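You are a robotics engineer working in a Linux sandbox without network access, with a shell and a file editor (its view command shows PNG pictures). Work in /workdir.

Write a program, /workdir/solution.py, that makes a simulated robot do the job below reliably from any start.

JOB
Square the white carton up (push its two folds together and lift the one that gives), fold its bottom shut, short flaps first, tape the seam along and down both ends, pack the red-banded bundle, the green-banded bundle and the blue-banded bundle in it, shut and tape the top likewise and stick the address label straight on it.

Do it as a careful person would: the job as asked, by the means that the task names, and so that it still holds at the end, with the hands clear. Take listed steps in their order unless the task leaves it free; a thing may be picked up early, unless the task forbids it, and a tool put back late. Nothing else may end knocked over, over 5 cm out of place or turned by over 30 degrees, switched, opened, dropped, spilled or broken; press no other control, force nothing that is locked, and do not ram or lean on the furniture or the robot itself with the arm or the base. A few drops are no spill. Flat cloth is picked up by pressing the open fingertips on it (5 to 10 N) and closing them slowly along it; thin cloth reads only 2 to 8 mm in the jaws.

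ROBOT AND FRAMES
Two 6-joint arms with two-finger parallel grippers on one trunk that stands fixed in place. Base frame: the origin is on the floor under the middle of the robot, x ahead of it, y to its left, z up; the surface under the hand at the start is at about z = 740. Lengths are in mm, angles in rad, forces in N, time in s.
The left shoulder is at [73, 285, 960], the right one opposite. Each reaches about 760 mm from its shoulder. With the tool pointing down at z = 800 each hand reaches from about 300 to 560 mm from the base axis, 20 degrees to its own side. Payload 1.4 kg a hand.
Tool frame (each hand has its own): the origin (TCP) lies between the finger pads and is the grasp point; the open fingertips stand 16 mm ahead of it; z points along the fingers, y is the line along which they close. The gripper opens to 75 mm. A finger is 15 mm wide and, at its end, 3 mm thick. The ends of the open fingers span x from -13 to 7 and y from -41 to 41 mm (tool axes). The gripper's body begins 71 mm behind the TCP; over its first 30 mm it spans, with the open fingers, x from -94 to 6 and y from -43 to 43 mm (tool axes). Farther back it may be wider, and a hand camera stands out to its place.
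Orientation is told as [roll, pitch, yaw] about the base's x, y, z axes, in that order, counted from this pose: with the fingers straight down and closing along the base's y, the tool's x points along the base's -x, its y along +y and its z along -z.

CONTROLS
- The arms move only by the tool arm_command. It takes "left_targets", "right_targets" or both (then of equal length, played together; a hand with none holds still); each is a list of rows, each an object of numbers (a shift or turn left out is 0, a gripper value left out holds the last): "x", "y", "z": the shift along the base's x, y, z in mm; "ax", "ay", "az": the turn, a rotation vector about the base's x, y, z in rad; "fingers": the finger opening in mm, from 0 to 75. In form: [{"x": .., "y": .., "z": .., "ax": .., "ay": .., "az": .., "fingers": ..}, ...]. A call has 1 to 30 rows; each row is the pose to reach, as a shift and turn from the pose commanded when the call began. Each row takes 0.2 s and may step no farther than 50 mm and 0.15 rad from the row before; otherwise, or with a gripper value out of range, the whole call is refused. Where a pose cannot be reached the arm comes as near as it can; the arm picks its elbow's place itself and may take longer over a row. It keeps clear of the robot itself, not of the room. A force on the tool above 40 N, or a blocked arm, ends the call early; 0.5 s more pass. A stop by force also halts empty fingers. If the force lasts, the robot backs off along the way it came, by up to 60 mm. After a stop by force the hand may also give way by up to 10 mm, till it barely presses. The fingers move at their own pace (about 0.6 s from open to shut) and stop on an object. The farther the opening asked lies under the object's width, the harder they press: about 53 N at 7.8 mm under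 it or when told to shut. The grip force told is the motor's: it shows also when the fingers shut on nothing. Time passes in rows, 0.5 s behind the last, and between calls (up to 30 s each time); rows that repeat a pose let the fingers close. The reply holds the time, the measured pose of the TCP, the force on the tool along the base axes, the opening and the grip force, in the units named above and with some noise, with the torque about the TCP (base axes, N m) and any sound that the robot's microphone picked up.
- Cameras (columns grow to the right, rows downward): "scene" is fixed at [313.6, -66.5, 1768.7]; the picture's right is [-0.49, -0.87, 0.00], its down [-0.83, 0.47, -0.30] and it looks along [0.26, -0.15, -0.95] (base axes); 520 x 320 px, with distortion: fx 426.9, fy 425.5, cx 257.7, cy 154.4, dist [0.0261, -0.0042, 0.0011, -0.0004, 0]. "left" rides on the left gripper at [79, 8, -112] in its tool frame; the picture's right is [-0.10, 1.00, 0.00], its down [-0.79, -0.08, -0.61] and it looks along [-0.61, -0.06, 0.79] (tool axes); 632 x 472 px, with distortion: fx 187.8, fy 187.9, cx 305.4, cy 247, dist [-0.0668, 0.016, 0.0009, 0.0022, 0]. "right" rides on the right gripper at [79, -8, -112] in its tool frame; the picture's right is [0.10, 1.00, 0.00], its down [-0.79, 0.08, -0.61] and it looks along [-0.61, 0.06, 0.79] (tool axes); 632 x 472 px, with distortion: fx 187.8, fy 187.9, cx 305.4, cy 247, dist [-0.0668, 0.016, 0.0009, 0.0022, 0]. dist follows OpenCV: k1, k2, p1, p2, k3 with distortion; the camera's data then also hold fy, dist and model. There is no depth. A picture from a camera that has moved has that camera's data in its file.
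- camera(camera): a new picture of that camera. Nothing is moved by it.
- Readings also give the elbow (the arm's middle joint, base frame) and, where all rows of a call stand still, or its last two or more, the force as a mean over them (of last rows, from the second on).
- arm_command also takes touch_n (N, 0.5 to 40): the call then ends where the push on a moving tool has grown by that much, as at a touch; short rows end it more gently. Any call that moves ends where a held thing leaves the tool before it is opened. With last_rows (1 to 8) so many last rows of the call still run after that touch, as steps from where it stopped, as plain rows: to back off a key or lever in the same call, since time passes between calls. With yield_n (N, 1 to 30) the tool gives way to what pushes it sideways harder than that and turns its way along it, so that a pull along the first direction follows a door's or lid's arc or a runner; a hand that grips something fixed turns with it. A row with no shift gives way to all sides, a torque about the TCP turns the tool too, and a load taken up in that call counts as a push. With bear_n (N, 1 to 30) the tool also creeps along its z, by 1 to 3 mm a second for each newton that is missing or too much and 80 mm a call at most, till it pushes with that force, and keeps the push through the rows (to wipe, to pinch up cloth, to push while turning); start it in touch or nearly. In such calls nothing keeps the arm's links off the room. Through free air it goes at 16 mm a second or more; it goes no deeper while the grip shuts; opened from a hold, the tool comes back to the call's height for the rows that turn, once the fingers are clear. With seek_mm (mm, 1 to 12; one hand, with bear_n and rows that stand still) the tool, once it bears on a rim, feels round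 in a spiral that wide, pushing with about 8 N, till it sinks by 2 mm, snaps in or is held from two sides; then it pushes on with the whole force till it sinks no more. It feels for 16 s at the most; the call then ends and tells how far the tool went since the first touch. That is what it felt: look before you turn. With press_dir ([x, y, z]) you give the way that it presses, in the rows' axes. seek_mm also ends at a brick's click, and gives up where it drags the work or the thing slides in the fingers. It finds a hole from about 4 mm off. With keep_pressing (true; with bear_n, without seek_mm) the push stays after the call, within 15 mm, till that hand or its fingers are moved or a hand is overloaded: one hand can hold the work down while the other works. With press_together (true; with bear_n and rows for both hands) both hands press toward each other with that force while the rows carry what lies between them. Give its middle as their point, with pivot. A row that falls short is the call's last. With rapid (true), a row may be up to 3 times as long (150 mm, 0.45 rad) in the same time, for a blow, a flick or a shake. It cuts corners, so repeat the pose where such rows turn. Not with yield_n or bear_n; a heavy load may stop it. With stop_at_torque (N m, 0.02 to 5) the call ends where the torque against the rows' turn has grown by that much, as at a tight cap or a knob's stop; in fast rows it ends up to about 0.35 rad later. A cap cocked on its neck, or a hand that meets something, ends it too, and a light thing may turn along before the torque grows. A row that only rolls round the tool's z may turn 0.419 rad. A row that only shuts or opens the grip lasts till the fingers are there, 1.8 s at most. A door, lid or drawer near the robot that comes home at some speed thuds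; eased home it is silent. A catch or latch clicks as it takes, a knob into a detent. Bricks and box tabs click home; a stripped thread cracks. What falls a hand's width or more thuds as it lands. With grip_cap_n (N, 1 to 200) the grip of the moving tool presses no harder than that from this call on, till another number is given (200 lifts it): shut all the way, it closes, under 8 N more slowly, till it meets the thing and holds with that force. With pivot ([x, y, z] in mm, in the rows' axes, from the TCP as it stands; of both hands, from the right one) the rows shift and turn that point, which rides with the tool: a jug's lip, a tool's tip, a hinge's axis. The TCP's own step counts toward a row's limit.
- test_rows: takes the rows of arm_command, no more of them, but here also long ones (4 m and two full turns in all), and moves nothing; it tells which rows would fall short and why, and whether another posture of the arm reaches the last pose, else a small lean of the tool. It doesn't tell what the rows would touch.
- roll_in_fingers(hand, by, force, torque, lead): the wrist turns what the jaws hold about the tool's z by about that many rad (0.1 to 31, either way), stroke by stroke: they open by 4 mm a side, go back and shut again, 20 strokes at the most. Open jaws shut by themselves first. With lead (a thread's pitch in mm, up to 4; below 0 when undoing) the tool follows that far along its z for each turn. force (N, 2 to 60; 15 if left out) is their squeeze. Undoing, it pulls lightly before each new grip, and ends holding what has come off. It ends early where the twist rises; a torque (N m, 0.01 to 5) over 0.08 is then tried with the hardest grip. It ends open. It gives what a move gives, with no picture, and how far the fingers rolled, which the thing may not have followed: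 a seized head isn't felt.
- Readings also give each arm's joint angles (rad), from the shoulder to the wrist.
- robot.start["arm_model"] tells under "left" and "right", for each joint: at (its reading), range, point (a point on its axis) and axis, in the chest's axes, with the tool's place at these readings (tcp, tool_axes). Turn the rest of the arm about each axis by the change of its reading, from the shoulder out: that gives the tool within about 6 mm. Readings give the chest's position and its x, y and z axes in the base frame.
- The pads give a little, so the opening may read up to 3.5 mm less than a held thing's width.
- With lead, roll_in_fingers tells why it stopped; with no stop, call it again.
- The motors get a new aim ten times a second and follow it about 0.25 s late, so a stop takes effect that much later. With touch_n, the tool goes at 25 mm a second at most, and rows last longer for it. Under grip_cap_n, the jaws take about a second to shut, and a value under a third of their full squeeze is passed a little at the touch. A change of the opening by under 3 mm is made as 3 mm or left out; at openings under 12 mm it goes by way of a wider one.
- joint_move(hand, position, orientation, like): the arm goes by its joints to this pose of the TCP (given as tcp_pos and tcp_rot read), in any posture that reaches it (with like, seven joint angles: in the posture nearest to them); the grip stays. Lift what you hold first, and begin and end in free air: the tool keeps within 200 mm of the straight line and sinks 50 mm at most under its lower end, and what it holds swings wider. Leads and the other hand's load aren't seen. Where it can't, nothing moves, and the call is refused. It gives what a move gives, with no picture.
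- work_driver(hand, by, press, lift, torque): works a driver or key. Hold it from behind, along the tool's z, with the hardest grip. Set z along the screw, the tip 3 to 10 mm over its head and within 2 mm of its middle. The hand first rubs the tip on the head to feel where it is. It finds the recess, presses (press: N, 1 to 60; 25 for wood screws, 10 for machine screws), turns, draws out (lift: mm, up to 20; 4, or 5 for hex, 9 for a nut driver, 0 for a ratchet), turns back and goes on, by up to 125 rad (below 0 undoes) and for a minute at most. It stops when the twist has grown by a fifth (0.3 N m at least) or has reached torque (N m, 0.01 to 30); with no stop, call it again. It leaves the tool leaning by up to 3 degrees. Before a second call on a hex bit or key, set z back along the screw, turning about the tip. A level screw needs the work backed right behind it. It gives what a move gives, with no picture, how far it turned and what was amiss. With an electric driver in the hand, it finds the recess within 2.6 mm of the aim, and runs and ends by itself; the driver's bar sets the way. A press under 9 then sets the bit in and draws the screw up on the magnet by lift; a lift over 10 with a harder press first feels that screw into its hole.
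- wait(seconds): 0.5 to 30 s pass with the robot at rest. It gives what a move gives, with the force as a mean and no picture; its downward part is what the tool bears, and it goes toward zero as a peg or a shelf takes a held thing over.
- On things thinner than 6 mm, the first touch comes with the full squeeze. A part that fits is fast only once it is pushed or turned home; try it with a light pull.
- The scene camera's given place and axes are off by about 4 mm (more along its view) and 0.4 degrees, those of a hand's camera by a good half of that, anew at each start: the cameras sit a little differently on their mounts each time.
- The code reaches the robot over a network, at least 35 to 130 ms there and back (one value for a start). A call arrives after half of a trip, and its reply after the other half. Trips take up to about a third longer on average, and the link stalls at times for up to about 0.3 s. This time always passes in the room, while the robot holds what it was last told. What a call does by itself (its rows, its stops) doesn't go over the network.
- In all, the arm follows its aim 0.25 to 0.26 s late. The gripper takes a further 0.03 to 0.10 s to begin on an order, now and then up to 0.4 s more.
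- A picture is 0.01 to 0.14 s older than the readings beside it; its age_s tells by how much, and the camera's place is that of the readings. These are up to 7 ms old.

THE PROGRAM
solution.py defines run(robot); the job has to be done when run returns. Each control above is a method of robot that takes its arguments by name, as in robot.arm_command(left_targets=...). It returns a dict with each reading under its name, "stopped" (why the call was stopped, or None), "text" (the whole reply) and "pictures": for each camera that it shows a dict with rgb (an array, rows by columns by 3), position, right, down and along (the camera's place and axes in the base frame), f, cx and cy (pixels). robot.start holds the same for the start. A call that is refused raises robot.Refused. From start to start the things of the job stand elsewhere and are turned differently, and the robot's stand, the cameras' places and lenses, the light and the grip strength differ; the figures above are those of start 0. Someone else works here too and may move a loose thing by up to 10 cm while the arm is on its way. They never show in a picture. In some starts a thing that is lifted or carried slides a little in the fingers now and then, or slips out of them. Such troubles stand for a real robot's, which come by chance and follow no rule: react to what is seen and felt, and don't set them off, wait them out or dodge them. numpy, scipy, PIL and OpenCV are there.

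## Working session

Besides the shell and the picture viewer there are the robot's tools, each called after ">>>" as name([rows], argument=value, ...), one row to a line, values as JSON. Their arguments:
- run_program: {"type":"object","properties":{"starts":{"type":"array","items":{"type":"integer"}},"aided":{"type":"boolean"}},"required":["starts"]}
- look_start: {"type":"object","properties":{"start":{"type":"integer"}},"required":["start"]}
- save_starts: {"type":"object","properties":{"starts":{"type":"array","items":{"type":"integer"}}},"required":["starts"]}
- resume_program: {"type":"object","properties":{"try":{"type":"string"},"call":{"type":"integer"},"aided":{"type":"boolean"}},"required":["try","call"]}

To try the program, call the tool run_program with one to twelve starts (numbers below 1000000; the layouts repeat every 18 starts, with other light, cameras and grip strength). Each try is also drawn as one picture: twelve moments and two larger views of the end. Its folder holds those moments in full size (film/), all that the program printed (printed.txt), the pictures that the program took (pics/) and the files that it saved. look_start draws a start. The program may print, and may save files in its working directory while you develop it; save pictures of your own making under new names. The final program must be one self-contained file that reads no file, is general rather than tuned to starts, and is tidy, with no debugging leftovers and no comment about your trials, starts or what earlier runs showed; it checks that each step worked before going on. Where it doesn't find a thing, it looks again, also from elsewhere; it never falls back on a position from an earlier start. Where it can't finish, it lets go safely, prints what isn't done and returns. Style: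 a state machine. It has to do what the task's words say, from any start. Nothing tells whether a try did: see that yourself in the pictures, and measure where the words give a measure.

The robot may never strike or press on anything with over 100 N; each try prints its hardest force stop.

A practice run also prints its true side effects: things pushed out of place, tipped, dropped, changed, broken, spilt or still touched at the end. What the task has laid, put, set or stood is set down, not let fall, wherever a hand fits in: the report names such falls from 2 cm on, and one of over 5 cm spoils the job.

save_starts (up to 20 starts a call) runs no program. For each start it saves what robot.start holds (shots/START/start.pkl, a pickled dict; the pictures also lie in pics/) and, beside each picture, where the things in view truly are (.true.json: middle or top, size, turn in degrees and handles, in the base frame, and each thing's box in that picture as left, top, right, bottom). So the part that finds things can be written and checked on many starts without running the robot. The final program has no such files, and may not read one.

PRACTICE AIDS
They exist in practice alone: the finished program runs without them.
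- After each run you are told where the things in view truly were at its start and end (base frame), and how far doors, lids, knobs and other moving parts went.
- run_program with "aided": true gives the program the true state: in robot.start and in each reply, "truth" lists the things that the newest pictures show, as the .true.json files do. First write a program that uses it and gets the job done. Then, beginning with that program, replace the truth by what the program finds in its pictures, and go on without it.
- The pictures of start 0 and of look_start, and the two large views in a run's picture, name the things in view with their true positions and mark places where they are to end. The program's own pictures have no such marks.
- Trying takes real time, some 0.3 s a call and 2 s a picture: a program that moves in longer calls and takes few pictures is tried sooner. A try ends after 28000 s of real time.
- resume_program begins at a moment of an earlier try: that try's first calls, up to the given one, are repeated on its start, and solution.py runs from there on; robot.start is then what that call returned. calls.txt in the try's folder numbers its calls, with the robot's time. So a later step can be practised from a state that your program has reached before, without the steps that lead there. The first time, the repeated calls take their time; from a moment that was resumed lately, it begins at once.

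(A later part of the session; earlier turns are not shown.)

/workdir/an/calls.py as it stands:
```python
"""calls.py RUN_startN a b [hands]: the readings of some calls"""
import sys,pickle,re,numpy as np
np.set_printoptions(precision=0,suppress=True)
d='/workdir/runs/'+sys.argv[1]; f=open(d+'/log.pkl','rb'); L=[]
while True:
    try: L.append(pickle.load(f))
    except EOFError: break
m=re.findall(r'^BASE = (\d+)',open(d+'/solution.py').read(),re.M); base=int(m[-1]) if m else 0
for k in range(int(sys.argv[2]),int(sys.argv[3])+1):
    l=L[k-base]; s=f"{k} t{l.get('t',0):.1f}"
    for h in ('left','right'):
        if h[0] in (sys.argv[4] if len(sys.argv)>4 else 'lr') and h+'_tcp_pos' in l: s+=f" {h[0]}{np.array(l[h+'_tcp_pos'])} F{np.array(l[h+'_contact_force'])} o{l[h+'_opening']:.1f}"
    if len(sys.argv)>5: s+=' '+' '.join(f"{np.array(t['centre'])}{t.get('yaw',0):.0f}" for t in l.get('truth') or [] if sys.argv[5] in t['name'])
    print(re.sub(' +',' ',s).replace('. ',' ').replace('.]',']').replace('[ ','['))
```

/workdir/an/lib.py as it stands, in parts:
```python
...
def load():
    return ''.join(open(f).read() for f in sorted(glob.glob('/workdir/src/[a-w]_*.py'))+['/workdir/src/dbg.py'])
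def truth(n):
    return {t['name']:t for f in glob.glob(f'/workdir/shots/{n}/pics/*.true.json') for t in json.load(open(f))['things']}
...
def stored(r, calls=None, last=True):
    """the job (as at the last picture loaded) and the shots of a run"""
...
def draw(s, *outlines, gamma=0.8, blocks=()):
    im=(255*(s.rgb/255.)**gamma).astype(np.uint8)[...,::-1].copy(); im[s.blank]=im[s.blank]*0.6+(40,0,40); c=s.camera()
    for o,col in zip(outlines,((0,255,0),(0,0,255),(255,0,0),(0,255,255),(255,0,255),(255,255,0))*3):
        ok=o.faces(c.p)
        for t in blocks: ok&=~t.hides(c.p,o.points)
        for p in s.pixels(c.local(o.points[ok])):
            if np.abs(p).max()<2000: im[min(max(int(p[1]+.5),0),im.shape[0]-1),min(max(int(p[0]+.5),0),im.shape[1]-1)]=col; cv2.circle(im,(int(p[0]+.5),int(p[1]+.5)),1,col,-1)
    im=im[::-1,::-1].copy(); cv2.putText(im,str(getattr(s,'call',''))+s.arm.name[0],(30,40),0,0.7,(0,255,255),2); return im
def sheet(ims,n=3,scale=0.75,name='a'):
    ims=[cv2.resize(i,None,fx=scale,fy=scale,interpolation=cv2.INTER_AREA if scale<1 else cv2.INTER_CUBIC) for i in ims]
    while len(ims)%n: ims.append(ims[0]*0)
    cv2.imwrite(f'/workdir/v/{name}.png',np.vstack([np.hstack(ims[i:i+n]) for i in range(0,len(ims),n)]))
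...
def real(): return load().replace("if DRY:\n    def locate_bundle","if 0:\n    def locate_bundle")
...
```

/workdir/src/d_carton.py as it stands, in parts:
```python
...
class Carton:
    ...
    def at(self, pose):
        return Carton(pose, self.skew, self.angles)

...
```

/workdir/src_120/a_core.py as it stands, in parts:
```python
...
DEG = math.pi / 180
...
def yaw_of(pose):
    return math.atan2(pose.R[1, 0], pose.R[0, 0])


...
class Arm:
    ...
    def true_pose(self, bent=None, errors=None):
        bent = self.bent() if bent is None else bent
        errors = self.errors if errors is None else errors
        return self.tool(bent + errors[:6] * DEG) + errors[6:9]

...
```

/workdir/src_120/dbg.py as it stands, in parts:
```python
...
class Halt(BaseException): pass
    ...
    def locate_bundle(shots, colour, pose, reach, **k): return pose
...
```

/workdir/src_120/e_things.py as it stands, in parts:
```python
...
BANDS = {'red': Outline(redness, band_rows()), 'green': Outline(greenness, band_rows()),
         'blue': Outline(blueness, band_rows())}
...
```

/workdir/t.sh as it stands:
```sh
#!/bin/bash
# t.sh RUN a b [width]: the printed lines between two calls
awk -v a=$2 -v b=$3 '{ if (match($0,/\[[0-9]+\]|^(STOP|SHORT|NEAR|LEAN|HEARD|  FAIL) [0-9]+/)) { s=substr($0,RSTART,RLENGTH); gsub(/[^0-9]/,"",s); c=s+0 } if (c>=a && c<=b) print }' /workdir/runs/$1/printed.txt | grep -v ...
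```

```bash
cd /workdir; cat src/h_bundles.py src/f_job.py
```

```text
# ---------------------------------------------------------------- sliding things on the table

DRAW_OPENING = 34


def pitched(degrees):
    return about(Y, np.asarray(degrees) * DEG) @ READ_UPRIGHT


def drag(job, arm, corners, force):
    """Presses the fingertips on something that lies on the table, and draws it along from corner to corner."""
    job.move(arm, corners[0], push=-3 * Z, speed=40)
    steps = [Step(corners[0], -force * Z)]
    for start, end in zip(corners, corners[1:]):
        pull = 0.3 * force * unit(end.p - start.p + 1e-6)
        steps += [Step(start.toward(end, part), pull - force * Z) for part in (0.1, 0.4, 0.7, 1)]
    job.follow({arm: steps}, 60)
    job.follow({arm: [Step(arm.true_pose()), Step(arm.true_pose() + 45 * Z)]}, 80)


def plan_draw(job, arm, ignore, spots, shift):
    """The score and the tool pose for drawing a thing by a shift, with the fingertips on one of some spots of its top."""
    turns = (about(Z, np.arange(0, 360, 15) * DEG)[:, None] @ pitched(span(60, 10))).reshape(-1, 3, 3)
    tips = hand_balls(DRAW_OPENING)[NEAR_TIP > 15]
    lowest = ((turns @ tips[:, :3].T)[:, 2] - tips[:, 3]).min(-1, keepdims=True)
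    tools = join(*(Pose(spot * (X + Y) - turns @ TIP * (X + Y) + (spot[2] - lowest) * Z, turns) for spot in spots))
    ease = np.min([job.rate(arm, tools + by, opening=DRAW_OPENING, touching=True, ignore=ignore)
                   for by in (35 * Z, 0 * Z, shift, shift + 45 * Z)], 0)
    best = (np.minimum(ease, 0.7) + 0.4 * tools.R[:, 2, 2] ** 2 * (ease > 0.2)).argmax()
    return min(ease[best], 0.6) if ease[best] > 0.2 else -9, tools[best]


def draw_along(job, arm, tool, opening, shift, force, correction=lambda: 0):
    """Draws a thing along; the correction gives how far it lies off its place, as seen from above it."""
    if not holds_lid(job):
        job.rest(job.other(arm))
    job.travel(arm, tool + 40 * Z, opening)
    tool = tool + correction()
    job.move(arm, tool + 25 * Z)
    job.settle(arm, 4, 2)
    drag(job, arm, [tool, tool + shift], force)


# ---------------------------------------------------------------- handling the bundles

def both_ways(poses):
    return join(poses, Pose(R=about(Z, math.pi)) @ poses)


def bundle_grips():
    """Grips of a bundle, a row for each place and pitch, with the holds that they turn into, and their costs.

    The first of a row is square; the others are askew, and the bundle turns true as the fingers shut.
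    """
    rows, slants = grid((0, -20, 20, -32, 32), span(70, 10)), grid((0, -10, 10, -15, 15), (0, -11, 11, -22, 22))
    middles, turns = Pose(rows[:, None, :1] * X + 17 * Z), pitched(rows[:, 1])[:, None]
    square = Pose((6 + np.abs(slants[:, :1]) / 2 + 0 * rows[:, None, :1]) * Z, turns.repeat(len(slants), 1))
    grips = middles @ Pose(R=about(Z, slants[:, 1] * DEG) @ about(X, slants[:, 0] * DEG)) @ square
    balls, shifts = hand_balls(74), span(8, 2)[:, None] * Y
    room = np.array([(bundle_block(Pose()).distance((grips + shift).at(balls[:, :3])) - balls[:, 3]).min(-1)
                     for shift in shifts])
    cost = (np.abs(rows) @ [1 / 200, 1 / 600] + np.maximum(np.abs(rows[:, 1]) - 45, 0) / 150)[:, None]
    cost = cost + np.abs(slants) @ [1 / 70, 1 / 90] + np.maximum(5 - room.max(0), 0) ** 2 / 25
    centred = shifts[(room - np.abs(shifts[:, 1:2, None]) / 100).argmax(0)]
    return both_ways(grips + centred), both_ways(middles @ square), np.tile(cost, (2, 1))


BUNDLE_BALLS = grid((-40, -13, 13, 40), (-18.5, 18.5), (9, 25), [9])
FOOT = grid((-49, -16, 16, 49), (-27.5, 0, 27.5), [17])
GRIPS, HOLDS, GRIP_COSTS = bundle_grips()
PACK_GRIPS = {colour: both_ways(stack([Pose([x, 0, 30], pitched(pitch))]))      # they leave the hand room in the carton
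              for colour, (x, pitch) in zip(BANDS, ((-35, -8), (32, 10), (-10, 4)))}
SHELF_PLACES = slid(Pose(SHELF_TOP * Z), grid((92, 116), (-105, -10, 85), (-15, 0, 15)))
CROSSING = np.array([(290, -215, 900), (130, -135, 940)])      # where the table comes nearest to the shelf


def grip_scores(job, arm, colour, pose, grips):
    """Scores grips of a bundle at a pose, and the way down to them."""
    options = dict(opening=70, touching=True, ignore=('arm', 'bundle ' + colour))
    return np.minimum(*(job.rate(arm, pose @ grips + height * Z, **options) for height in (0, 45)))


def bundle_worth(job, arm, colour, pose):
    """Scores all grips of a bundle at a pose, less their costs."""
    scores = grip_scores(job, arm, colour, pose, GRIPS)
    return np.where(scores > 0.15, np.minimum(scores, 0.8) - GRIP_COSTS, -9)


def find_bundle(job, colour):
    """Looks for a bundle where it was last, and then all over the table and the shelf."""
    pose = job.bundles[colour]
    arm = job.nearer_arm(pose.p)
    job.rest(job.other(arm))
    found = locate_bundle([job.look_from(arm, pose.at(FOOT + 20 * Z))], colour, pose, 130)
    if not found:
        job.rest(job.left)
        found = locate_bundle(overview(job), colour, flat_pose(450, -150, 0), (350, 500))
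    if not found:
        shot = job.look_from(job.right, SHELF_PLACES.at(BUNDLE * Z), (230, 360), 0.8)
        found = locate_bundle([shot], colour, flat_pose(100, -20, 0, SHELF_TOP), (70, 200))
    if not found:
        raise Failed(f'the {colour}-banded bundle is lost')
    job.note_bundle(colour, found)


def see_bundle(job, arm, colour):
    """A bundle's pose as seen from the hand that stands over it."""
    planned = job.bundles[colour]
    pose = locate_bundle([job.shot(arm)], colour, planned, 120, rise=5 if planned.p[2] < TABLE + 20 else 1)
    job.note_bundle(colour, pose) if pose else find_bundle(job, colour)
    if not pose or np.max(np.divide(planned.gap(pose), (30, 0.3))) > 1:
        raise Failed(f'the {colour}-banded bundle is not where it was')
    return pose


def pick_bundle(job, arm, colour, grip, hold):
    """Takes a bundle up with a grip that leaves it in this hold."""
    job.rest(job.other(arm))
    job.travel(arm, job.bundles[colour] @ grip + 50 * Z, 74)
    pose = see_bundle(job, arm, colour)
    if arm.reach(pose @ grip)[1] < -0.01:
        raise Failed(f'the {colour}-banded bundle lies beyond this grip')
    job.move(arm, pose @ grip + 38 * Z)
    job.settle(arm, 3, 2)
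    job.move(arm, pose @ grip, speed=60)
    if lag(arm)[2] < 16:
        job.settle(arm, 4, 2)
    job.trace('at the bundle')
    if lag(arm)[2] > 6 or norm(lag(arm)) > 11 or not 46 < job.grip(arm, 0) < 67:
        job.grip(arm, 74)
        job.shift(arm, 50 * Z)
        raise Failed(f'the {colour}-banded bundle was not gripped')
    job.take(arm, 'bundle ' + colour, hold, BUNDLE_BALLS, 0.8)
    job.shift(arm, 45 * Z, speed=80)


def carry_bundle(job, arm, pose, margin=18.0):
    """Takes a bundle to a pose of the tool, keeping it above the table or the shelf as far as can be."""
    here, there = (SHELF.distance(one.p * [1, 1, 0] + (SHELF_TOP - 5) * Z) < 30 for one in (arm.aim.pose, pose))
    for spot in CROSSING[::1 if there else -1] if here != there else ():
        poses = Pose(spot, TURNS[TURNS[:, 2, 2] < -0.3])
        q, score = arm.reach(poses)[0], job.rate(arm, poses)
        effort = norm(q - arm.q) + norm(q - arm.reach(pose)[0])
        if score.max() > 0.7:
            job.travel(arm, poses[np.where(score > 0.7, effort, np.inf).argmin()], margin=margin)
    job.travel(arm, pose, margin=margin)


def lay_bundle(job, arm, colour, hold, goal):
    """Lays a bundle down, and sees where it has come to lie."""
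    carry_bundle(job, arm, goal @ hold + 30 * Z)
    job.settle(arm, 4, 2)
    job.move(arm, goal @ hold, speed=40)
    job.grip(arm, 72)
    job.note_bundle(colour, goal)
    job.shift(arm, 50 * Z)
    found = locate_bundle([job.shot(arm)], colour, goal, 30)
    job.note_bundle(colour, found) if found else find_bundle(job, colour)


def move_bundle(job, colour, goals, worth, good, least):
    """Carries a bundle to the goal of most worth that is good. Tells whether a grip above the least served."""
    goals, worth = goals[worth > 0], np.tile(worth[worth > 0], 2)
    goals, options = join(goals, goals @ Pose(R=about(Z, math.pi))), []
    for arm in job.arms:
        scores = bundle_worth(job, arm, colour, job.bundles[colour])
        usable = np.flatnonzero(scores.max(1) > least)
        ease = arm.reach(goals[:, None] @ HOLDS[usable, 0])[1] / 0.2
        total = np.where(ease > 0.25, worth[:, None] + 0.3 * np.minimum(ease, 1) + scores.max(1)[usable], -9)
        for k in np.flatnonzero(total.max(1, initial=-9) > -9):
            options += [(total[k, n], arm, goals[k], usable[n], scores[usable[n]].argmax())
                        for n in np.argsort(-total[k])[:4] if total[k, n] > -9]
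    for _, arm, goal, number, slant in sorted(options, key=lambda option: -option[0])[:400]:
        if grip_scores(job, arm, colour, goal, HOLDS[[number], slant])[0] > 0.3 and good(goal):
            pick_bundle(job, arm, colour, GRIPS[number, slant], HOLDS[number, slant])
            lay_bundle(job, arm, colour, HOLDS[number, slant], goal)
            return True
    return False


def to_shelf(job, colour, least):
    room = np.min([np.full(len(SHELF_PLACES.p), 60.0)]
                  + [bundle_block(pose).distance(SHELF_PLACES.at(FOOT)).min(-1)
                     for other, pose in job.bundles.items() if other != colour], 0)
    ease = grip_scores(job, job.right, colour, SHELF_PLACES[:, None], PACK_GRIPS[colour]).max(1)
    kept = (SHELF_PLACES.p[:, 1] < -100) & (colour != 'blue')       # the blue one's grip is at ease only there
    worth = np.where(room > 22, np.clip(ease, 0, 0.8) + 0.6 * (ease > 0.3) + 0.9 * ~kept + 0.1, -1)
    return move_bundle(job, colour, SHELF_PLACES, worth - norm(SHELF_PLACES.p - job.bundles[colour].p) / 1500,
                       lambda goal: True, least)


def into_reach(job, colour, least):
    """Lays a bundle where it can be taken from above."""
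    pose = job.bundles[colour]
    goals = slid(pose, grid(span(240, 30), span(240, 30), np.arange(0, 180, 30)))
    room = job.table_room(goals.at(FOOT), ('bundle ' + colour,))
    free = (room > 12) & (np.maximum(*np.divide(pose.gap(goals), [[50], [0.9]])) > 1)
    goals, room = goals[free], room[free]
    upright = HOLDS[(HOLDS.R[:, 0, 2, 2] < -0.75) & (HOLDS.p[:, 0, 0] == 0), 0]
    ease = np.max([np.clip(arm.reach(goals[:, None] @ upright)[1] / 0.2, 0, 1).sum(1) for arm in job.arms], 0)
    worth = np.minimum(ease / 6, 1) + np.minimum(room, 40) / 100 - norm(goals.p - pose.p) / 1000 - 0.5
    return move_bundle(job, colour, goals, worth, lambda goal: max(
        grip_scores(job, arm, colour, goal, upright).max() for arm in job.arms) > 0.5, least)


def draw_nearer(job, colour, least):
    """Draws a bundle to where it can be gripped better, with the shut fingers hooked behind it or pressed on it."""
    def grippable(pose):
        return max(-0.7, *(bundle_worth(job, arm, colour, pose).max() for arm in job.arms))

    pose, name, balls, options = job.bundles[colour], 'bundle ' + colour, hand_balls(0), []
    for out, far in product((X, -X, Y, -Y), (60, 110)):
        shift = -far * pose.R @ out
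        room = job.table_room((pose + np.outer((0, 0.5, 1), shift)).at(FOOT), (name,))
        gain = grippable(pose + shift) - grippable(pose)
        ways = ((out * (BUNDLE / 2 + 12) + (BUNDLE - 6) * Z, 0.4, 3, 0),
                (out * (42 - BUNDLE / 2) + (BUNDLE + 10) * Z, 0.75, 9, 0.9))
        for arm, (spot, steep, force, cost) in product(job.arms, ways) if room.min() > min(0, room[0] - 3) else ():
            tools = placed(spot, TURNS[TURNS[:, 2, 2] < -steep], TIP)
            tools = pose @ tools[(bundle_block(Pose()).distance(tools.at(balls[:, :3])) > balls[:, 3]).all(-1)] + -8 * Z
            ease = np.min([job.rate(arm, tools + by, opening=0, touching=True, ignore=('arm', name))
                           for by in (40 * Z, 0 * Z, shift, shift + 45 * Z)], 0)
            worth = np.where((ease > 0.3) & (gain > least), np.minimum(ease, 0.9) + 0.2 * tools.R[:, 2, 2] ** 2, -9)
            options.append((worth.max() + gain - cost, arm, tools[worth.argmax()], 1.1 * shift, force))
    worth, arm, tool, shift, force = max(options, key=lambda option: option[0], default=(-9,) * 5)
    if worth < -1:
        return False
    job.trace('hook', round(worth, 2), tool.R[:, 2], shift, force)
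    draw_along(job, arm, tool, 0, shift, force, lambda: see_bundle(job, arm, colour).p - pose.p)
    job.note_bundle(colour, job.bundles[colour] + shift)
    find_bundle(job, colour)
    return True


def bring_on(job, colours):
    """Brings one of these bundles to the shelf or a step toward it, by the surest means that has not worn out."""
    means = ((to_shelf, 0.4), (into_reach, 0.4), (to_shelf, 0.15), (into_reach, 0.15), (draw_nearer, 0.25),
             (to_shelf, -1), (into_reach, -1), (draw_nearer, -0.2))
    for (move, least), colour in sorted(product(means, colours), key=lambda way: job.visits[way[0][0], way[1]] // 2):
        job.visits[move, colour] += 1
        if move(job, colour, least):
            return
        job.visits[move, colour] -= 1
    raise Failed('no bundle can be reached')


def shelve(job):
    """Makes room on the table: the bundles wait on the robot's own shelf till the carton is ready."""
    for colour in BANDS:
        if 'bundle ' + colour not in job.things:
            find_bundle(job, colour)
    lying = [colour for colour, pose in job.bundles.items() if pose.p[2] < TABLE + 20]
    if not lying:
        return place_flat
    bring_on(job, lying)
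    return shelve


# ---------------------------------------------------------------- the robot at its job

class Job(Body):
    """The robot, with what it knows of the things of its job."""

    def __init__(self, robot):
        super().__init__(robot)
        self.table = self.flat = self.carton = self.gun = self.gun_home = None
        self.label = self.label_hold = self.label_place = self.taken = None
        self.bundles, self.packed, self.visits = {}, [], Counter()
        self.seams, self.lid_stuck, self.carton_views = 0, False, ()

    def note_bundle(self, colour, pose):
        self.bundles[colour], self.things['bundle ' + colour] = pose, bundle_block(pose)

    def note_gun(self, pose):
        self.gun = pose
        self.things |= gun_blocks(pose)

    def note_label(self, pose):
        self.label = pose
        self.things |= {'label sheet': block(pose, (-38, -57, -2), (38, 57, 2)),
                        'feeder head': block(pose, (-28, -25, -40), (28, 85, 0)),
                        'feeder foot': block(pose, (-60, -25, -75), (60, 85, -40))}

    def note_flat(self, pose):
        self.forget('carton')
        self.flat, self.carton, self.things['carton'] = pose, None, block(pose, (-185, -127, 0), (185, 127, 12))

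    def note_carton(self, carton):
        self.carton = carton
        self.things |= carton.blocks()

    def forget(self, name):
        self.things = {other: thing for other, thing in self.things.items() if not other.startswith(name)}

    def take(self, arm, name, grip, balls, weight):
        """Notes that a thing is no longer where it lay, but in a hand."""
        self.forget(name)
        self.taken = name
        arm.hold(grip, balls, weight)

    def table_room(self, points, ignore, overhang=10):
        """How far sets of points keep from the things on the table and, less strictly, from its edges."""
        least = np.minimum((self.table.local(points)[..., :2] + [0, overhang]).min(-1), SHELF.distance(points))
        for name, thing in self.things.items():
            if not name.startswith(ignore):
                least = np.minimum(least, thing.distance(points))
        return least.min(-1)

    def rest(self, arm):
        """Draws an arm back over its own base."""
        pose = arm.tool([0.25 if arm is self.left else -0.55, -0.25, 1.45, 1.35, math.pi / 2, 0])
        if max(np.multiply(arm.aim.pose.gap(pose), (1, 100))) > 25:
            self.travel(arm, pose)

    def make_way(self, arm, postures):
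        """Draws an arm back, clear of some postures that the other is about to take."""
        q = grid(np.arange(-0.9, 0.31, 0.15), (-0.25, -0.5), (1.45, 1.75), [1.35], [math.pi / 2], [0])
        room = np.minimum(self.clearance(arm, q, other_q=postures), 45)
        self.travel(arm, arm.tool(q[(room - 5 * norm(q - arm.q)).argmax()]))

    def shot(self, arm):
        picture = self.note(self.robot.camera(camera=arm.name))['pictures'][arm.name]
        arm.mount = mount_of(arm, picture)
        return Shot(self, arm, picture)

    def see_hold(self, arm, outline, hold, balls, reach):
        """Sees how a thing lies in the hand; None if it does not show."""
        arm.hold(hold, weight=arm.weight[0])
        seen = locate_held(self.shot(arm), outline, hold, 0.3, reach=reach)
        arm.hold(seen or hold, balls, arm.weight[0])
        self.trace('hold', seen and (seen.p, turn_of(seen.R @ hold.R.T) / DEG))
        return seen

    def in_view(self, arm, poses, points):
        """The part of some points that a hand's camera would see, for an array of tool poses."""
        cameras = poses @ arm.mount
        eyes = cameras.p[:, None]
        rays, length = unit(points - eyes), norm(points - eyes)
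        local = rays @ cameras.R
        seen = (np.abs(local[..., :2]) < [1.45, 1.15] * local[..., 2:]).all(-1)
        for one in self.arms:
            centres, radii = one.balls(one.reach(poses)[0] if one is arm else one.q)
            apart = norm(centres - eyes)[:, None]
            behind = rays @ np.swapaxes(centres - eyes, -1, -2) > np.sqrt(np.abs(apart ** 2 - (radii + 6) ** 2))
            seen &= ~(behind & (apart > radii + 26) & (apart < length[..., None] + radii)).any(-1)
        for thing in (SHELF, *self.things.values()):
            seen &= ~thing.hides(eyes, points)
        return seen.mean(-1)

    def viewpoints(self, arm, points, distances, slant, side=Z, count=15000):
        """Free tool poses that look at some points from a range of distances and from one side, up to a cosine.

        Gives them with their fitness and the part of the points in view.
        """
        turns = Rotation.from_quat(self.random.normal(size=(count, 4))).as_matrix()
        sights = (turns @ unit([-0.15, 0, 1] + self.random.normal(0, (0.1, 0.25, 0), (count, 3)))[..., None])[..., 0]
        eyes = points.mean(0) - self.random.uniform(*distances, (count, 1)) * sights
        poses = Pose(eyes - turns @ arm.mount.p, turns)
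        poses = poses[(-sights @ side > slant) & (arm.reach(poses)[1] > 0.1)]
        fitness = self.rate(arm, poses)
        if (fitness > 0.6).any():
            return poses[fitness > 0.6], fitness[fitness > 0.6], self.in_view(arm, poses[fitness > 0.6], points)
        if slant < 0.5:
            raise Failed(f'the {arm.name} arm finds no place to look from')
        return self.viewpoints(arm, points, (distances[0], distances[1] + 25), slant - 0.1, side)

    def look_from(self, arm, points, distances=(200, 330), slant=0.6, afresh=False, side=Z):
        """Takes a picture of some points from a good place, near to where the arm is or (afresh) unlike it."""
        poses, fitness, part = self.viewpoints(arm, points, distances, slant, side, round(1200 / min(1 - slant, 0.2)))
        effort = np.abs(arm.reach(poses)[0] - arm.q).max(-1)
        self.travel(arm, poses[(part + 0.3 * fitness - (-0.1 if afresh else 0.12) * effort).argmax()])
        return self.shot(arm)

    def nearer_arm(self, point):
        return self.left if point[1] > 0 else self.right
```

```bash
cd /workdir; ./t.sh 121_start164 60 131 170; python3 an/calls.py 121_start164 100 116 2>&1 | cut -c1-170
```

```text
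[68] -> shelve t=0 real=191
 locate 71 1.00 
 [76] at the bundle | [ 315. -342. 747.] yaw -159 [ 0. -1. 0.] th 2 L0 R0 F0 B0 | l-1,-0,0 r0,0,0
 locate 85 0.81 
[85] -> shelve t=0 real=228
 locate 88 1.00 
 [92] at the bundle | [ 315. -342. 747.] yaw -159 [ 0. -1. 0.] th 2 L0 R0 F0 B0 | l2,5,3 r-2,-2,-2
 locate 102 0.76 
[102] -> shelve t=0 real=260
 locate 104 1.00 
 [110] at the bundle | [ 315. -342. 747.] yaw -159 [ 0. -1. 0.] th 2 L0 R0 F0 B0 | l1,4,3 r1,3,-2
 FAIL 113 Failed the blue-banded bundle was not gripped at: shelve:1712 < bring_on:1698 < to_shelf:1645 < move_bundle:1632
shelve: the blue-banded bundle was not gripped
[116] -> shelve t=210 real=287
 locate 118 0.50 
 FAIL 118 Failed the blue-banded bundle is not where it was at: shelve:1712 < bring_on:1698 < to_shelf:1645 < move_bundle:1632
shelve: the blue-banded bundle is not where it was
[121] -> shelve t=219 real=299
 locate 123 0.77 
 FAIL 123 Failed the blue-banded bundle is not where it was at: shelve:1712 < bring_on:1698 < into_reach:1659 < move_bundle:1632
shelve: the blue-banded bundle is not where it was
[126] -> shelve t=228 real=311
 locate 128 0.50 
 FAIL 128 Failed the blue-banded bundle is not where it was at: shelve:1712 < bring_on:1698 < into_reach:1659 < move_bundle:1632
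shelve: the blue-banded bundle is not where it was
Not done: squaring the carton up, shutting and taping its bottom, packing the red-banded bundle, packing the green-banded bundle, packing the blue-banded bundle, shutting
end 131
100 t189.0 l[323 232 1134] F[-0 -0 0] o72.3 r[109 115 890] F[0 1 2] o72.3
101 t190.2 l[323 232 1134] F[1 0 -1] o72.3 r[108 112 928] F[-0 -1 -2] o72.3
102 t0.0
103 t195.3 l[323 233 1134] F[0 0 0] o72.3 r[598 -282 822] F[2 0 -2] o72.3
104 t0.0
105 t196.2 l[323 232 1134] F[0 0 -0] o72.3 r[612 -281 815] F[-10 -0 0] o72.3
106 t197.2 l[323 233 1134] F[0 -1 0] o72.3 r[612 -280 815] F[2 0 0] o72.3
107 t197.9 l[323 233 1134] F[1 -0 -1] o72.3 r[600 -284 801] F[-18 0 1] o72.3
108 t199.4 l[323 233 1134] F[0 -0 0] o72.3 r[616 -278 775] F[-2 0 1] o72.3
109 t200.3 l[323 233 1134] F[0 -0 -0] o72.3 r[609 -282 766] F[9 1 -1] o72.3
110 t201.1 l[323 233 1134] F[0 0 1] o72.3 r[609 -282 769] F[-4 0 -0] o72.3
111 t202.5 l[323 233 1134] F[0 0 0] o72.3 r[607 -283 767] F[-10 -0 -0] o33.3
112 t203.7 l[323 233 1134] F[0 -1 -0] o72.3 r[607 -283 767] F[-4 1 -0] o74.2
113 t204.9 l[323 233 1134] F[0 -0 0] o72.3 r[608 -285 817] F[10 0 -0] o74.2
114 t205.7 l[323 232 1133] F[1 0 1] o72.3 r[608 -285 817] F[6 -0 1] o74.2
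115 t206.5 l[323 232 1132] F[2 1 1] o72.3 r[605 -287 814] F[2 1 -1] o74.2
116 t209.9 l[323 232 1132] F[1 0 1] o72.3 r[294 -449 1155] F[1 -1 3] o74.2
```

```bash
cd /workdir; cat an/u2.py; cat an/lib.py | head -60; ls runs/121_start164 runs/121_start164/pics | head -50; cat src/e_things.py src/c_see.py
```

```text
exec(open('/workdir/an/lib.py').read()); exec(load())
ims=[]
for a in sys.argv[1:]:
    r,c=a.split(':'); job,(s,)=stored(r,[int(c)]); K=job.carton
    ims.append(upright(s,K.lid.at([50,0,-20]),size=320,zoom=1.4))
sheet(ims,3,1.0)
import glob,pickle,json,os,sys
os.environ['DRY']='1'
def load():
    return ''.join(open(f).read() for f in sorted(glob.glob('/workdir/src/[a-w]_*.py'))+['/workdir/src/dbg.py'])
def truth(n):
    return {t['name']:t for f in glob.glob(f'/workdir/shots/{n}/pics/*.true.json') for t in json.load(open(f))['things']}
class Rb:
    def __init__(s,n=1): s.start=pickle.load(open(f'/workdir/shots/{n}/start.pkl','rb'))
def records(f):
    out=[]; f=open(f,'rb')
    while True:
        try: out.append(pickle.load(f))
        except EOFError: return out
def rundir(r): return sorted(glob.glob(f'/workdir/runs/{r}'+('' if '_' in r else '*')))[-1]
def stored(r, calls=None, last=True):
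    """the job (as at the last picture loaded) and the shots of a run"""
    d=rundir(r); job=Job(Rb(1)); shots=[]
    recs=records(d+'/shots.pkl'); files=sorted((f for f in glob.glob(d+'/pics/*.png') if 'scene' not in f), key=lambda f:int(os.path.basename(f).split('_')[0]))[-len(recs):]
    for (call,name,pic,fz,T),f in zip(recs,files):
        if calls is not None and call not in calls: continue
        TRUTH.clear(); thaw(job,fz); pic['rgb']=cv2.imread(f)[...,::-1].copy()
        s=Shot(job,getattr(job,name),pic); s.call=call; s.truth=T; shots.append(s)
    return job,shots
def draw(s, *outlines, gamma=0.8, blocks=()):
    im=(255*(s.rgb/255.)**gamma).astype(np.uint8)[...,::-1].copy(); im[s.blank]=im[s.blank]*0.6+(40,0,40); c=s.camera()
    for o,col in zip(outlines,((0,255,0),(0,0,255),(255,0,0),(0,255,255),(255,0,255),(255,255,0))*3):
        ok=o.faces(c.p)
        for t in blocks: ok&=~t.hides(c.p,o.points)
        for p in s.pixels(c.local(o.points[ok])):
            if np.abs(p).max()<2000: im[min(max(int(p[1]+.5),0),im.shape[0]-1),min(max(int(p[0]+.5),0),im.shape[1]-1)]=col; cv2.circle(im,(int(p[0]+.5),int(p[1]+.5)),1,col,-1)
    im=im[::-1,::-1].copy(); cv2.putText(im,str(getattr(s,'call',''))+s.arm.name[0],(30,40),0,0.7,(0,255,255),2); return im
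def sheet(ims,n=3,scale=0.75,name='a'):
    ims=[cv2.resize(i,None,fx=scale,fy=scale,interpolation=cv2.INTER_AREA if scale<1 else cv2.INTER_CUBIC) for i in ims]
    while len(ims)%n: ims.append(ims[0]*0)
    cv2.imwrite(f'/workdir/v/{name}.png',np.vstack([np.hstack(ims[i:i+n]) for i in range(0,len(ims),n)]))
os.makedirs('/tmp/dry',exist_ok=True); os.chdir('/tmp/dry')
def real(): return load().replace("if DRY:\n    def locate_bundle","if 0:\n    def locate_bundle")
def kdiff(K,T):
    d=K.pose.p-T.pose.p; return f"({d[0]:.0f} {d[1]:.0f} {d[2]:.0f} y{wrap(yaw_of(K.pose)-yaw_of(T.pose))/DEG:.1f} s{(K.skew-T.skew)/DEG:.1f} "+' '.join(f'{(K.angles[s,1]-T.angles[s,1])/DEG:.0f}' for s in SIDES)+')'
def upright(s, at=None, size=260, zoom=2.0):
    """the picture turned upright, cut round a point of the room"""
    c=s.camera(); h,w=s.rgb.shape[:2]; im=(255*(s.rgb/255.)**0.7).astype(np.uint8)[...,::-1].copy()
    at=c.at([0,0,200]) if at is None else np.asarray(at,float)
    p,q=s.pixels(c.local(np.array([at,at+Z]))); a=np.degrees(np.arctan2(*(q-p)*[1,-1]))
    M=cv2.getRotationMatrix2D(tuple(p),a,zoom); n=int(size*zoom); M[:,2]+=n/2-p
    im=cv2.warpAffine(im,M,(n,n),flags=cv2.INTER_CUBIC); cv2.putText(im,str(s.call)+s.arm.name[0],(8,24),0,0.7,(0,255,255),2); return im
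runs/121_start164:
calls.txt
film
film.png
log.pkl
pics
printed.txt
shots.pkl
solution.py
state.pkl

runs/121_start164/pics:
000_left.json
000_left.png
000_right.json
000_right.png
000_scene.json
000_scene.png
002_left.json
002_left.png
004_right.json
004_right.png
007_right.json
007_right.png
009_right.json
009_right.png
012_right.json
012_right.png
014_right.json
014_right.png
017_right.json
017_right.png
020_right.json
020_right.png
022_right.json
022_right.png
024_right.json
024_right.png
027_right.json
027_right.png
029_right.json
029_right.png
031_right.json
031_right.png
034_right.json
034_right.png
036_right.json
036_right.png
038_right.json
038_right.png


# ---------------------------------------------------------------- the other things

def flat_outline():
    """The upper faces of the flat carton's flaps; x runs from its left fold to the right, y to its top."""
    def corner(x, y):
        return x, y, 6.3 + 5.2 * min(x + 185, 150) / 150

    rows = []
    for side in (1, -1):
        for x0, x1, end in ((-183, -38, 123.5), (-32.4, 183, 127.2)):
            rows += edge(corner(x0, side * end), corner(x1, side * end), side * Y)
            rows += edge(corner(x0, side * 51), corner(x0, side * end), -X)
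            rows += edge(corner(x1, side * 51), corner(x1, side * end), X)
    return Outline(whiteness, rows)


FLAT = flat_outline()


def band_rows(x=18.5, y=28.0, z=32.5):
    """The band round a bundle, which lies along x."""
    rows = []
    for s in (1, -1):
        rows += edge((s * x, -y, z), (s * x, y, z), s * X, spacing=4)
        for height, out, face, across in ((z, s * Y, Z, s * Y), (z, Z, s * Y, Z), (0, -Z, s * Y, 0 * Z)):
            rows += edge((-x, s * y, height), (x, s * y, height), out, face, across, 4)
        for end in (1, -1):
            rows += edge((end * x, s * y, 0), (end * x, s * y, z), end * X, s * Y, spacing=4)
    return rows


BANDS = {'red': Outline(redness, band_rows()), 'green': Outline(greenness, band_rows()),
         'blue': Outline(blueness, band_rows())}


def gun_outline():
    """The red hub and handle of the tape gun, which lies on its side; x runs from the handle to the hub."""
    ways = about(Z, np.arange(36) * 10 * DEG)
    rows = [(37 * R[:, 0] + 26 * Z, R[:, 1], R[:, 0], Z, 0 * Z) for R in ways]
    rows += edge((-192, -35, 14), (-192, -13, 14), -X, Z, -X)
    for y, out in ((-35, -Y), (-13, Y)):
        rows += edge((-192, y, 14), (-64, y, 14), out, Z, out, 6)
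        rows += edge((-192, y, -14), (-64, y, -14), -Z, out, spacing=6)
    return Outline(redness, rows)


GUN, GUN_HEIGHT = gun_outline(), TABLE + 29
LABEL, LABEL_HEIGHT = Outline(whiteness, rectangle((-38, -57), (38, 57), 0)), TABLE + 75    # -y is its free end
LEAN = Pose(2 * Z, about(X, 59.2 * DEG))    # the leaflet's sheet, from the middle of its lower edge
LEAFLET = Outline(whiteness, edge((-210, 0, 0), (210, 0, 0), -Y, spacing=10)
                  + edge((-210, 0, 0), (-210, 190, 0), -X, spacing=10)
                  + edge((210, 0, 0), (210, 190, 0), X, spacing=10)).at(LEAN)
TABLE_SIDE = Outline(warmth, edge((0, -250, 0), (0, 350, 0), -X, spacing=10))
BUNDLE = np.array([98.0, 55.0, 34.0])


def locate_bundle(shots, colour, pose, reach, rise=0.01):
    """A bundle's pose near a first one, or None."""
    band = BANDS[colour]
    found, part = locate(shots, band, pose, reach, 90, 9, rise=rise)
    inner, outer = (middle([shot.colour_at(band.colour, found.at(grid((-x, x), span(22, 11), [32.5]))) for shot in shots])
                    for x in (14, 34))
    return slid(found, (0, 0, 180 * (found.R[:, 0] @ pose.R[:, 0] < 0))) if part > 0.35 and inner > outer + 0.12 else None


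def bundle_block(pose):
    return block(pose, BUNDLE * [-0.5, -0.5, 0], BUNDLE * [0.5, 0.5, 1])


def gun_blocks(pose):
    return {'gun body': block(pose, (-60, -75, -29), (125, 58, 29)),
            'gun handle': block(pose, (-195, -38, -29), (-60, -10, 15))}


# ---------------------------------------------------------------- seeing

def whiteness(rgb):
    return rgb.min(-1) / 80


def hues(rgb):
    """How much redder, and how much bluer, than green each pixel is."""
    logs = np.log(rgb + 10)
    return logs[..., 0] - logs[..., 1], logs[..., 2] - logs[..., 1]


def unlettered(values):
    """Fills in the thin white lettering on a coloured ground."""
    return cv2.morphologyEx(values, cv2.MORPH_CLOSE, np.ones((5, 5)))


def redness(rgb):
    red, blue = hues(rgb)
    return unlettered(np.maximum(red + 0.35 * np.minimum(blue, 0), 0.15))


def greenness(rgb):
    red, blue = hues(rgb)
    return unlettered(1.5 * np.maximum(-red - np.maximum(blue, 0), -0.1))


def blueness(rgb):
    return unlettered(np.maximum(-warmth(rgb), -0.2))


def warmth(rgb):
    red, blue = hues(rgb)
    return red - blue


def middle(values):
    """The median of those values that are known; NaN if there are too few."""
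    values = np.ravel(values)
    return np.median(values[np.isfinite(values)]) if np.isfinite(values).sum() > 2 else np.nan


def mount_of(arm, picture):
    """The camera's pose in the tool frame."""
    return arm.read.inverse() @ Pose(picture['position'], axes(picture['along'], x=np.array(picture['right'])))


class Shot:
    """A picture from a hand's camera, freed of its distortion, with the robot itself blanked out."""

    def __init__(self, body, arm, picture):
        self.arm, self.bent, self.mount = arm, arm.bent(), mount_of(arm, picture)
        lens = np.array([[picture['f'], 0, picture['cx']], [0, picture['fy'], picture['cy']], [0, 0, 1]])
        self.lens = lens + [[0, 0, 24], [0, 0, 16], [0, 0, 0]]
        height, width = picture['rgb'].shape[:2]
        self.size = (width + 48, height + 32)
        u, v = cv2.initUndistortRectifyMap(lens, np.array(picture['dist'], float), None, self.lens, self.size,
                                           cv2.CV_32FC1)
        self.rgb = cv2.remap(picture['rgb'], u, v, cv2.INTER_CUBIC, borderMode=cv2.BORDER_REPLICATE)
        self.blank = (u < 2) | (u > width - 3) | (v < 2) | (v > height - 3) | self.robot_in_view(body)
        self.blank[[0, -1]] = self.blank[:, [0, -1]] = True

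    def robot_in_view(self, body):
        camera = self.camera()
        rows, columns = (np.arange(1.5, n, 4) for n in self.size[::-1])
        rays = unit(grid(rows, columns, [1])[:, [1, 0, 2]] @ np.linalg.inv(self.lens).T)
        covered = np.zeros(len(rays), bool)
        for arm in body.arms:
            centres, radii = arm.balls(arm.q, arm.opening)
            centres, radii = camera.local(centres), radii + (4 if arm is self.arm else 10)
            apart = norm(centres)
            far = apart > radii + 26
            covered |= (rays @ centres[far].T > np.sqrt(apart[far] ** 2 - radii[far] ** 2)).any(-1)
        return cv2.resize(covered.reshape(len(rows), -1).astype(np.uint8), self.size) > 0

    def camera(self, errors=None):
        errors = self.arm.errors if errors is None else errors
        return (self.arm.true_pose(self.bent, errors) @ self.mount).nudged(errors[9:])

    def pixels(self, local):
        """Pixels of points in the camera's frame; those behind it come out far outside the picture."""
        depth = np.maximum(local[..., 2:], 1e-3)
        return local[..., :2] / depth * np.diag(self.lens)[:2] + self.lens[:2, 2]

    @lru_cache(maxsize=26)
    def layer(self, colour, blur):
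        """A measure of colour at each pixel; NaN where the picture is blank."""
        values = colour(cv2.GaussianBlur(self.rgb.astype(np.float32), (0, 0), 0.6))
        return np.where(self.blank, np.float32('nan'), cv2.GaussianBlur(values, (0, 0), blur or 0.1))

    def pick(self, colour, pixels, blur=1):
        u, v = (np.clip(pixels[..., k] + 0.5, 0, self.size[k] - 1).astype(np.int32) for k in (0, 1))
        return self.layer(colour, blur)[v, u]

    def colour_at(self, colour, points, blocks=()):
        """The colour at which points show; NaN where they are hidden."""
        camera = self.camera()
        values = self.pick(colour, self.pixels(camera.local(points)))
        for thing in (SHELF, *blocks):
            values[thing.hides(camera.p, points)] = np.nan
        return values

    def trace(self, outline, camera):
        """Where the points of an outline show, and the outward normals of their edges in the picture."""
        at, ahead, beside = (self.pixels(camera.local(outline.points + d)) for d in (0, outline.along, outline.out))
        normal = unit((ahead - at)[:, ::-1] * [1, -1] + 1e-9)
        return at, normal * np.sign(((beside - at) * normal).sum(-1))[:, None]

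    def edges(self, outline, camera, radius, blocks=()):
        """Seeks the steepest fall of colour across an outline, within a radius in pixels.

        Gives the numbers of the points for which one is found, its pixels and normals, and how many were in view.
        """
        at, normal = self.trace(outline, camera)
        shown = outline.faces(camera.p) & np.isfinite(self.pick(outline.colour, at, 0))
        for thing in (SHELF, *blocks):
            shown &= ~thing.hides(camera.p, outline.points)
        index, steps = np.flatnonzero(shown), span(radius + 0.75, 0.25)
        line = at[index, None] + steps[:, None] * normal[index, None]
        values = map_coordinates(self.layer(outline.colour, 0), [line[..., 1], line[..., 0]], order=1, cval=np.nan)
        fall, steps = np.nan_to_num(values[:, :-6] - values[:, 6:]), steps[3:-3]
        peak, top = fall.argmax(1), fall.max(1)
        weight = np.clip(fall - 0.7 * top[:, None], 0, None) * (np.abs(steps - steps[peak][:, None]) < 2)
        found = at[index] + ((weight * steps).sum(1) / (weight.sum(1) + 1e-9))[:, None] * normal[index]
        good = (top > 0.14) & (peak > 0) & (peak < len(steps) - 1)
        return index[good], found[good], normal[index[good]], len(index)


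class Outline:
    """Points on the edges at which a colour falls off.

    Each comes with the way along its edge, the way out of its face, that face's normal, and the normal of
    a like face across the edge (or zero), which has to be turned away for the edge to show.
    """

    def __init__(self, colour, rows):
        self.colour, self.rows = colour, np.reshape(rows, (-1, 5, 3))
        self.points, self.along, self.out, self.face, self.across = self.rows.transpose(1, 0, 2)

    def __add__(self, other):
        return Outline(self.colour, np.vstack([self.rows, other.rows]))

    def __getitem__(self, index):
        return Outline(self.colour, self.rows[index])

    def at(self, pose):
        rows = self.rows @ pose.R.T
        rows[:, 0] += pose.p
        return Outline(self.colour, rows)

    def beside(self, normal):
        """The same edges with a like face of this normal across them."""
        rows = self.rows.copy()
        rows[:, 4] = normal
        return Outline(self.colour, rows)

    def faces(self, eye):
        """Which points are turned so that they show from an eye (or an array of eyes)."""
        return ((eye @ self.face.T > (self.points * self.face).sum(-1))
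                & (eye @ self.across.T <= (self.points * self.across).sum(-1)))


def edge(a, b, out, face=Z, across=(0, 0, 0), spacing=5.0):
    """The rows of an outline for one straight edge."""
    a, b = np.array(a, float), np.array(b, float)
    count = max(1, round(norm(b - a) / spacing) - 1)
    return [(a + (b - a) * (k + 1) / (count + 1), unit(b - a), out, face, across) for k in range(count)]


def rectangle(low, high, z, spacing=5.0):
    """The rows of an outline for a level rectangle."""
    (x0, y0), (x1, y1) = low, high
    return [row for a, b, out in (((x0, y0), (x1, y0), -Y), ((x1, y0), (x1, y1), X), ((x1, y1), (x0, y1), Y),
                                  ((x0, y1), (x0, y0), -X)) for row in edge((*a, z), (*b, z), out, spacing=spacing)]


def support(shots, outline, poses, gap):
    """How much the colour falls across an outline, from a gap inside to a gap outside, at each of the poses."""
    total = np.zeros(len(poses.p))
    pairs = np.vstack([outline.points - gap * outline.out, outline.points + gap * outline.out])
    for shot in shots:
        seen = shot.camera().inverse() @ poses
        blur = int(np.clip(0.6 * gap * shot.lens[0, 0] / np.median(norm(seen.at(pairs.mean(0)))), 1, 5))
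        for part in np.array_split(np.arange(len(total)), len(total) * len(pairs) // 200000 + 1):
            inner, outer = np.split(shot.pick(outline.colour, shot.pixels(seen[part].at(pairs)), blur), 2, -1)
            shown = outline.faces(seen[part].inverse().p)
            total[part] += np.nansum(np.clip(inner - outer, -0.4, 0.7) * shown, -1)
    return total


def search(shots, outline, pose, reach, swing, step, pull=0.0):
    """The pose with the most support for an outline, within a reach (x, y) and a swing (degrees) of a first one.

    Pull is the support that the square of the distance from the first one costs.
    """
    per_mm = 1.3 / DEG / norm(outline.points[:, :2]).max()
    changes = grid(*(span(r, step) for r in np.broadcast_to(reach, 2)), span(swing, step * per_mm))
    thinned = outline[np.unique(np.linspace(0, len(outline.points) - 1, max(40, 2000000 // len(changes))).astype(int))]
    scores = support(shots, thinned, slid(pose, changes), 0.8 * step) - pull * norm(changes[:, :2]) ** 2
    while step > 2.5:
        step /= 2
        near = grid(*[(-step, 0, step)] * 3) * [1, 1, per_mm * (swing > 0)]
        changes = np.unique(np.round((changes[np.argsort(-scores)[:16], None] + near).reshape(-1, 3), 3), axis=0)
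        scores = support(shots, outline, slid(pose, changes), max(step, 2.5)) - pull * norm(changes[:, :2]) ** 2
    return slid(pose, changes[scores.argmax()])


def fit(shots, model, spread, blocks=(), radii=(5, 3, 2)):
    """Fits the unknowns of a model, which gives an outline for them, to the edges in pictures.

    Gives the unknowns, their doubt, and the part of the outline in view that lies on an edge.
    """
    x, cameras = np.zeros(len(spread)), [shot.camera() for shot in shots]
    for radius in radii:
        outline = model(x)
        marks = [shot.edges(outline, camera, radius, blocks) for shot, camera in zip(shots, cameras)]

        def misfit(unknowns):
            points = model(unknowns).points
            return np.concatenate([((shot.pixels(camera.local(points[index])) - found) * normal).sum(-1)
                                   for shot, camera, (index, found, normal, _) in zip(shots, cameras, marks)])

        x, doubt = solve(misfit, x, spread, max(0.6, radius / 5), 4)
    return x, doubt, (np.abs(misfit(x)) < 1.3).sum() / max(sum(mark[3] for mark in marks), 20)


def locate(shots, outline, pose, reach, swing, step, blocks=(), rise=0.01):
    """Seeks a rigid thing that lies level. Gives its pose and how much of it was found, 0 if too little.

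    Rise is the doubt about its height, as the arm that carries the camera sees it.
    """
    pose = search(shots, outline, pose, reach, swing, step)
    x, doubt, part = fit(shots, lambda x: outline.at(slid(pose, x[:3]) + x[3] * Z), (8, 8, 6, rise), blocks)
    return slid(pose, x[:3]) + x[3] * Z, part * (doubt[:3].max() < 2 + rise / 3)


def locate_held(shot, outline, hold, doubt, arm=None, reach=(24, 15)):
    """The tool's pose in the frame of a thing that may have slid, and tipped by some degrees, in the fingers."""
    tool, own = (arm or shot.arm).true_pose(), outline.at(hold.inverse())
    changes, found = grid(span(reach[0], 3), [0], span(reach[1], 3), span(4 * int(doubt), 4)), []
    slips = Pose(changes[:, :3], about(Y, changes[:, 3] * DEG))
    scores = support([shot], own, tool @ slips, 2.5) * (1 - norm(changes) / 150)
    for slip in [slips[k] for k in np.argsort(-scores)[:3]] + [Pose()]:
        x, _, part = fit([shot], lambda x: own.at(tool @ slip.nudged(x)), (4, 0.7, 2 * doubt, 0.2, doubt, 0.4),
                         radii=(8, 5, 3, 2))
        found.append((part - norm(slip.nudged(x).p) / 200, hold @ slip.nudged(x).inverse()))
    part, seen = max(found, key=lambda one: one[0])
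    return seen if part > 0.4 else None


def sighting(shot, outline):
    """Lays an outline on a picture whose camera may be some degrees off; gives the edges found, or None."""
    camera = shot.camera()
    change = grid([0], [0], [0], span(7.2, 1.2), span(7.2, 1.2), span(5, 2.5))
    turned = Pose(camera.p, camera.R @ turn(change[:, 3:] * DEG))
    change = change[support([shot], outline[::2], camera @ turned.inverse(), 5).argmax()]
    for radius in (8, 5, 3, 2):
        index, found, normal, shown = shot.edges(outline, camera.nudged(change), radius)
        if len(index) < max(40, 0.45 * shown):
            return None

        def misfit(x):
            return ((shot.pixels(camera.nudged(x).local(outline.points[index])) - found) * normal).sum(-1)

        change = solve(misfit, change, [15] * 3 + [4] * 3, max(0.4, radius / 6), 4)[0]
    return (shot, index, found, normal) if np.median(np.abs(misfit(change))) < 0.5 else None


def calibrate(sightings, outline, pose):
    """Finds the errors of the arms, and the pose of a thing on the table, from its outline in many pictures."""
    arms = list({shot.arm: None for shot, *_ in sightings})

    def misfit(x):
        points, parts = slid(pose, x[:3]).at(outline.points), []
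        for shot, index, found, normal in sightings:
            camera = shot.camera(x[3:].reshape(-1, 15)[arms.index(shot.arm)])
            parts.append(((shot.pixels(camera.local(points[index[::2]])) - found[::2]) * normal[::2]).sum(-1))
        return np.concatenate(parts)

    spread = np.array([40, 40, 8] + ([1.5] * 6 + [12, 4, 2] + [2.5] * 3 + [0.2] * 3) * len(arms)) / 1.5
    x = solve(misfit, np.zeros(len(spread)), spread, 0.4, 9)[0]
    for arm, errors in zip(arms, x[3:].reshape(-1, 15)):
        arm.errors = errors
    return slid(pose, x[:3]), np.median(np.abs(misfit(x)))
```

```bash
cd /workdir; cat > an/v1.py <<'EOF'
exec(open('/workdir/an/lib.py').read()); exec(real())
ims=[]
colour=sys.argv[1]
for a in sys.argv[2:]:
    r,c=a.split(':'); job,(s,)=stored(r,[int(c)]); P=job.bundles[colour]
    f=locate_bundle([s],colour,P,120,rise=5)
    T=s.truth.get(colour+'-banded bundle')
    print(a,'planned',np.round(P.p),round(yaw_of(P)/DEG),'found',f and (np.round(f.p),round(yaw_of(f)/DEG)),'truth',T and (T['centre'],T['yaw'],T.get('tilt')), 'tool', np.round(s.arm.true_pose().p), np.round(s.arm.true_pose().R[:,2],2), np.round(s.arm.true_pose().R[:,1],2))
    ims.append(draw(s,*([BANDS[colour].at(f)] if f else [])))
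sheet(ims,2,0.7)
EOF
python3 an/v1.py blue 121_start164:104 121_start164:118; python3 - <<'EOF'
import pickle
def records(f):
    out=[]; f=open(f,'rb')
    while True:
        try: out.append(pickle.load(f))
        except EOFError: return out
L=records('/workdir/runs/121_start164/log.pkl')
for i in range(102,119):
    r=L[i]; T={t['name']:t for t in r.get('truth') or []}; t=T.get('blue-banded bundle')
    print(i, r.get('right_tcp_pos'), r.get('right_tcp_rot'), t and (t['centre'],t['yaw'],t.get('tilt')))
EOF
sed -n 104,114p runs/121_start164/calls.txt | cut -c1-220
```

```text
121_start164:104 planned [ 580. -285.  740.] -50 found (array([ 591., -286.,  740.]), -52) truth ([599.0, -282.0, 757.0], 128.0, 0) tool [ 580. -285.  813.] [ 0.11 -0.13 -0.98] [0.77 0.64 0.  ]
121_start164:118 planned [ 591. -286.  740.] -52 found (array([ 591., -300.,  745.]), -142) truth ([601.0, -291.0, 767.0], 129.0, 90) tool [ 591. -286.  813.] [ 0.21 -0.27 -0.94] [0.79 0.61 0.  ]
102 None None ([599.0, -282.0, 757.0], 128.0, 0)
103 [597.5, -281.8, 822.1] [0.086, -0.257, -0.901] ([599.0, -282.0, 757.0], 128.0, 0)
104 None None ([599.0, -282.0, 757.0], 128.0, 0)
105 [612.5, -281.4, 815.2] [0.101, -0.269, -0.932] ([599.0, -282.0, 757.0], 128.0, 0)
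106 [611.6, -280.4, 815.1] [0.098, -0.265, -0.93] ([599.0, -282.0, 757.0], 128.0, 0)
107 [600.5, -283.5, 800.6] [0.056, -0.234, -0.927] ([599.0, -282.0, 757.0], 128.0, 0)
108 [616.0, -277.9, 775.4] [0.108, -0.251, -0.93] ([623.0, -274.0, 769.0], 136.0, 86)
109 [608.7, -282.4, 766.0] [0.075, -0.248, -0.928] ([617.0, -279.0, 767.0], 131.0, 90)
110 [608.7, -282.3, 768.6] [0.077, -0.248, -0.928] ([617.0, -280.0, 767.0], 131.0, 90)
111 [607.0, -283.1, 767.3] [0.072, -0.25, -0.93] ([601.0, -291.0, 768.0], 129.0, 90)
112 [606.8, -283.3, 767.2] [0.07, -0.25, -0.93] ([601.0, -291.0, 767.0], 129.0, 90)
113 [607.6, -284.9, 817.2] [0.107, -0.286, -0.944] ([601.0, -291.0, 767.0], 129.0, 90)
114 [607.7, -285.2, 816.8] [0.107, -0.286, -0.944] ([601.0, -291.0, 767.0], 129.0, 90)
115 [605.1, -287.1, 813.5] [0.093, -0.279, -0.946] ([601.0, -291.0, 767.0], 129.0, 90)
116 [293.8, -449.0, 1155.2] [-0.009, -0.702, -0.555] ([601.0, -291.0, 767.0], 129.0, 90)
117 [611.8, -282.1, 827.4] [0.103, -0.428, -0.955] ([601.0, -291.0, 767.0], 129.0, 90)
118 None None ([601.0, -291.0, 767.0], 129.0, 90)
104 195.3 s camera
105 196.2 s arm_command
106 197.2 s arm_command
107 197.9 s arm_command
108 199.4 s arm_command
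109 200.3 s arm_command
110 201.1 s arm_command
111 202.5 s arm_command
112 203.7 s arm_command
113 204.9 s arm_command
114 205.7 s arm_command
```

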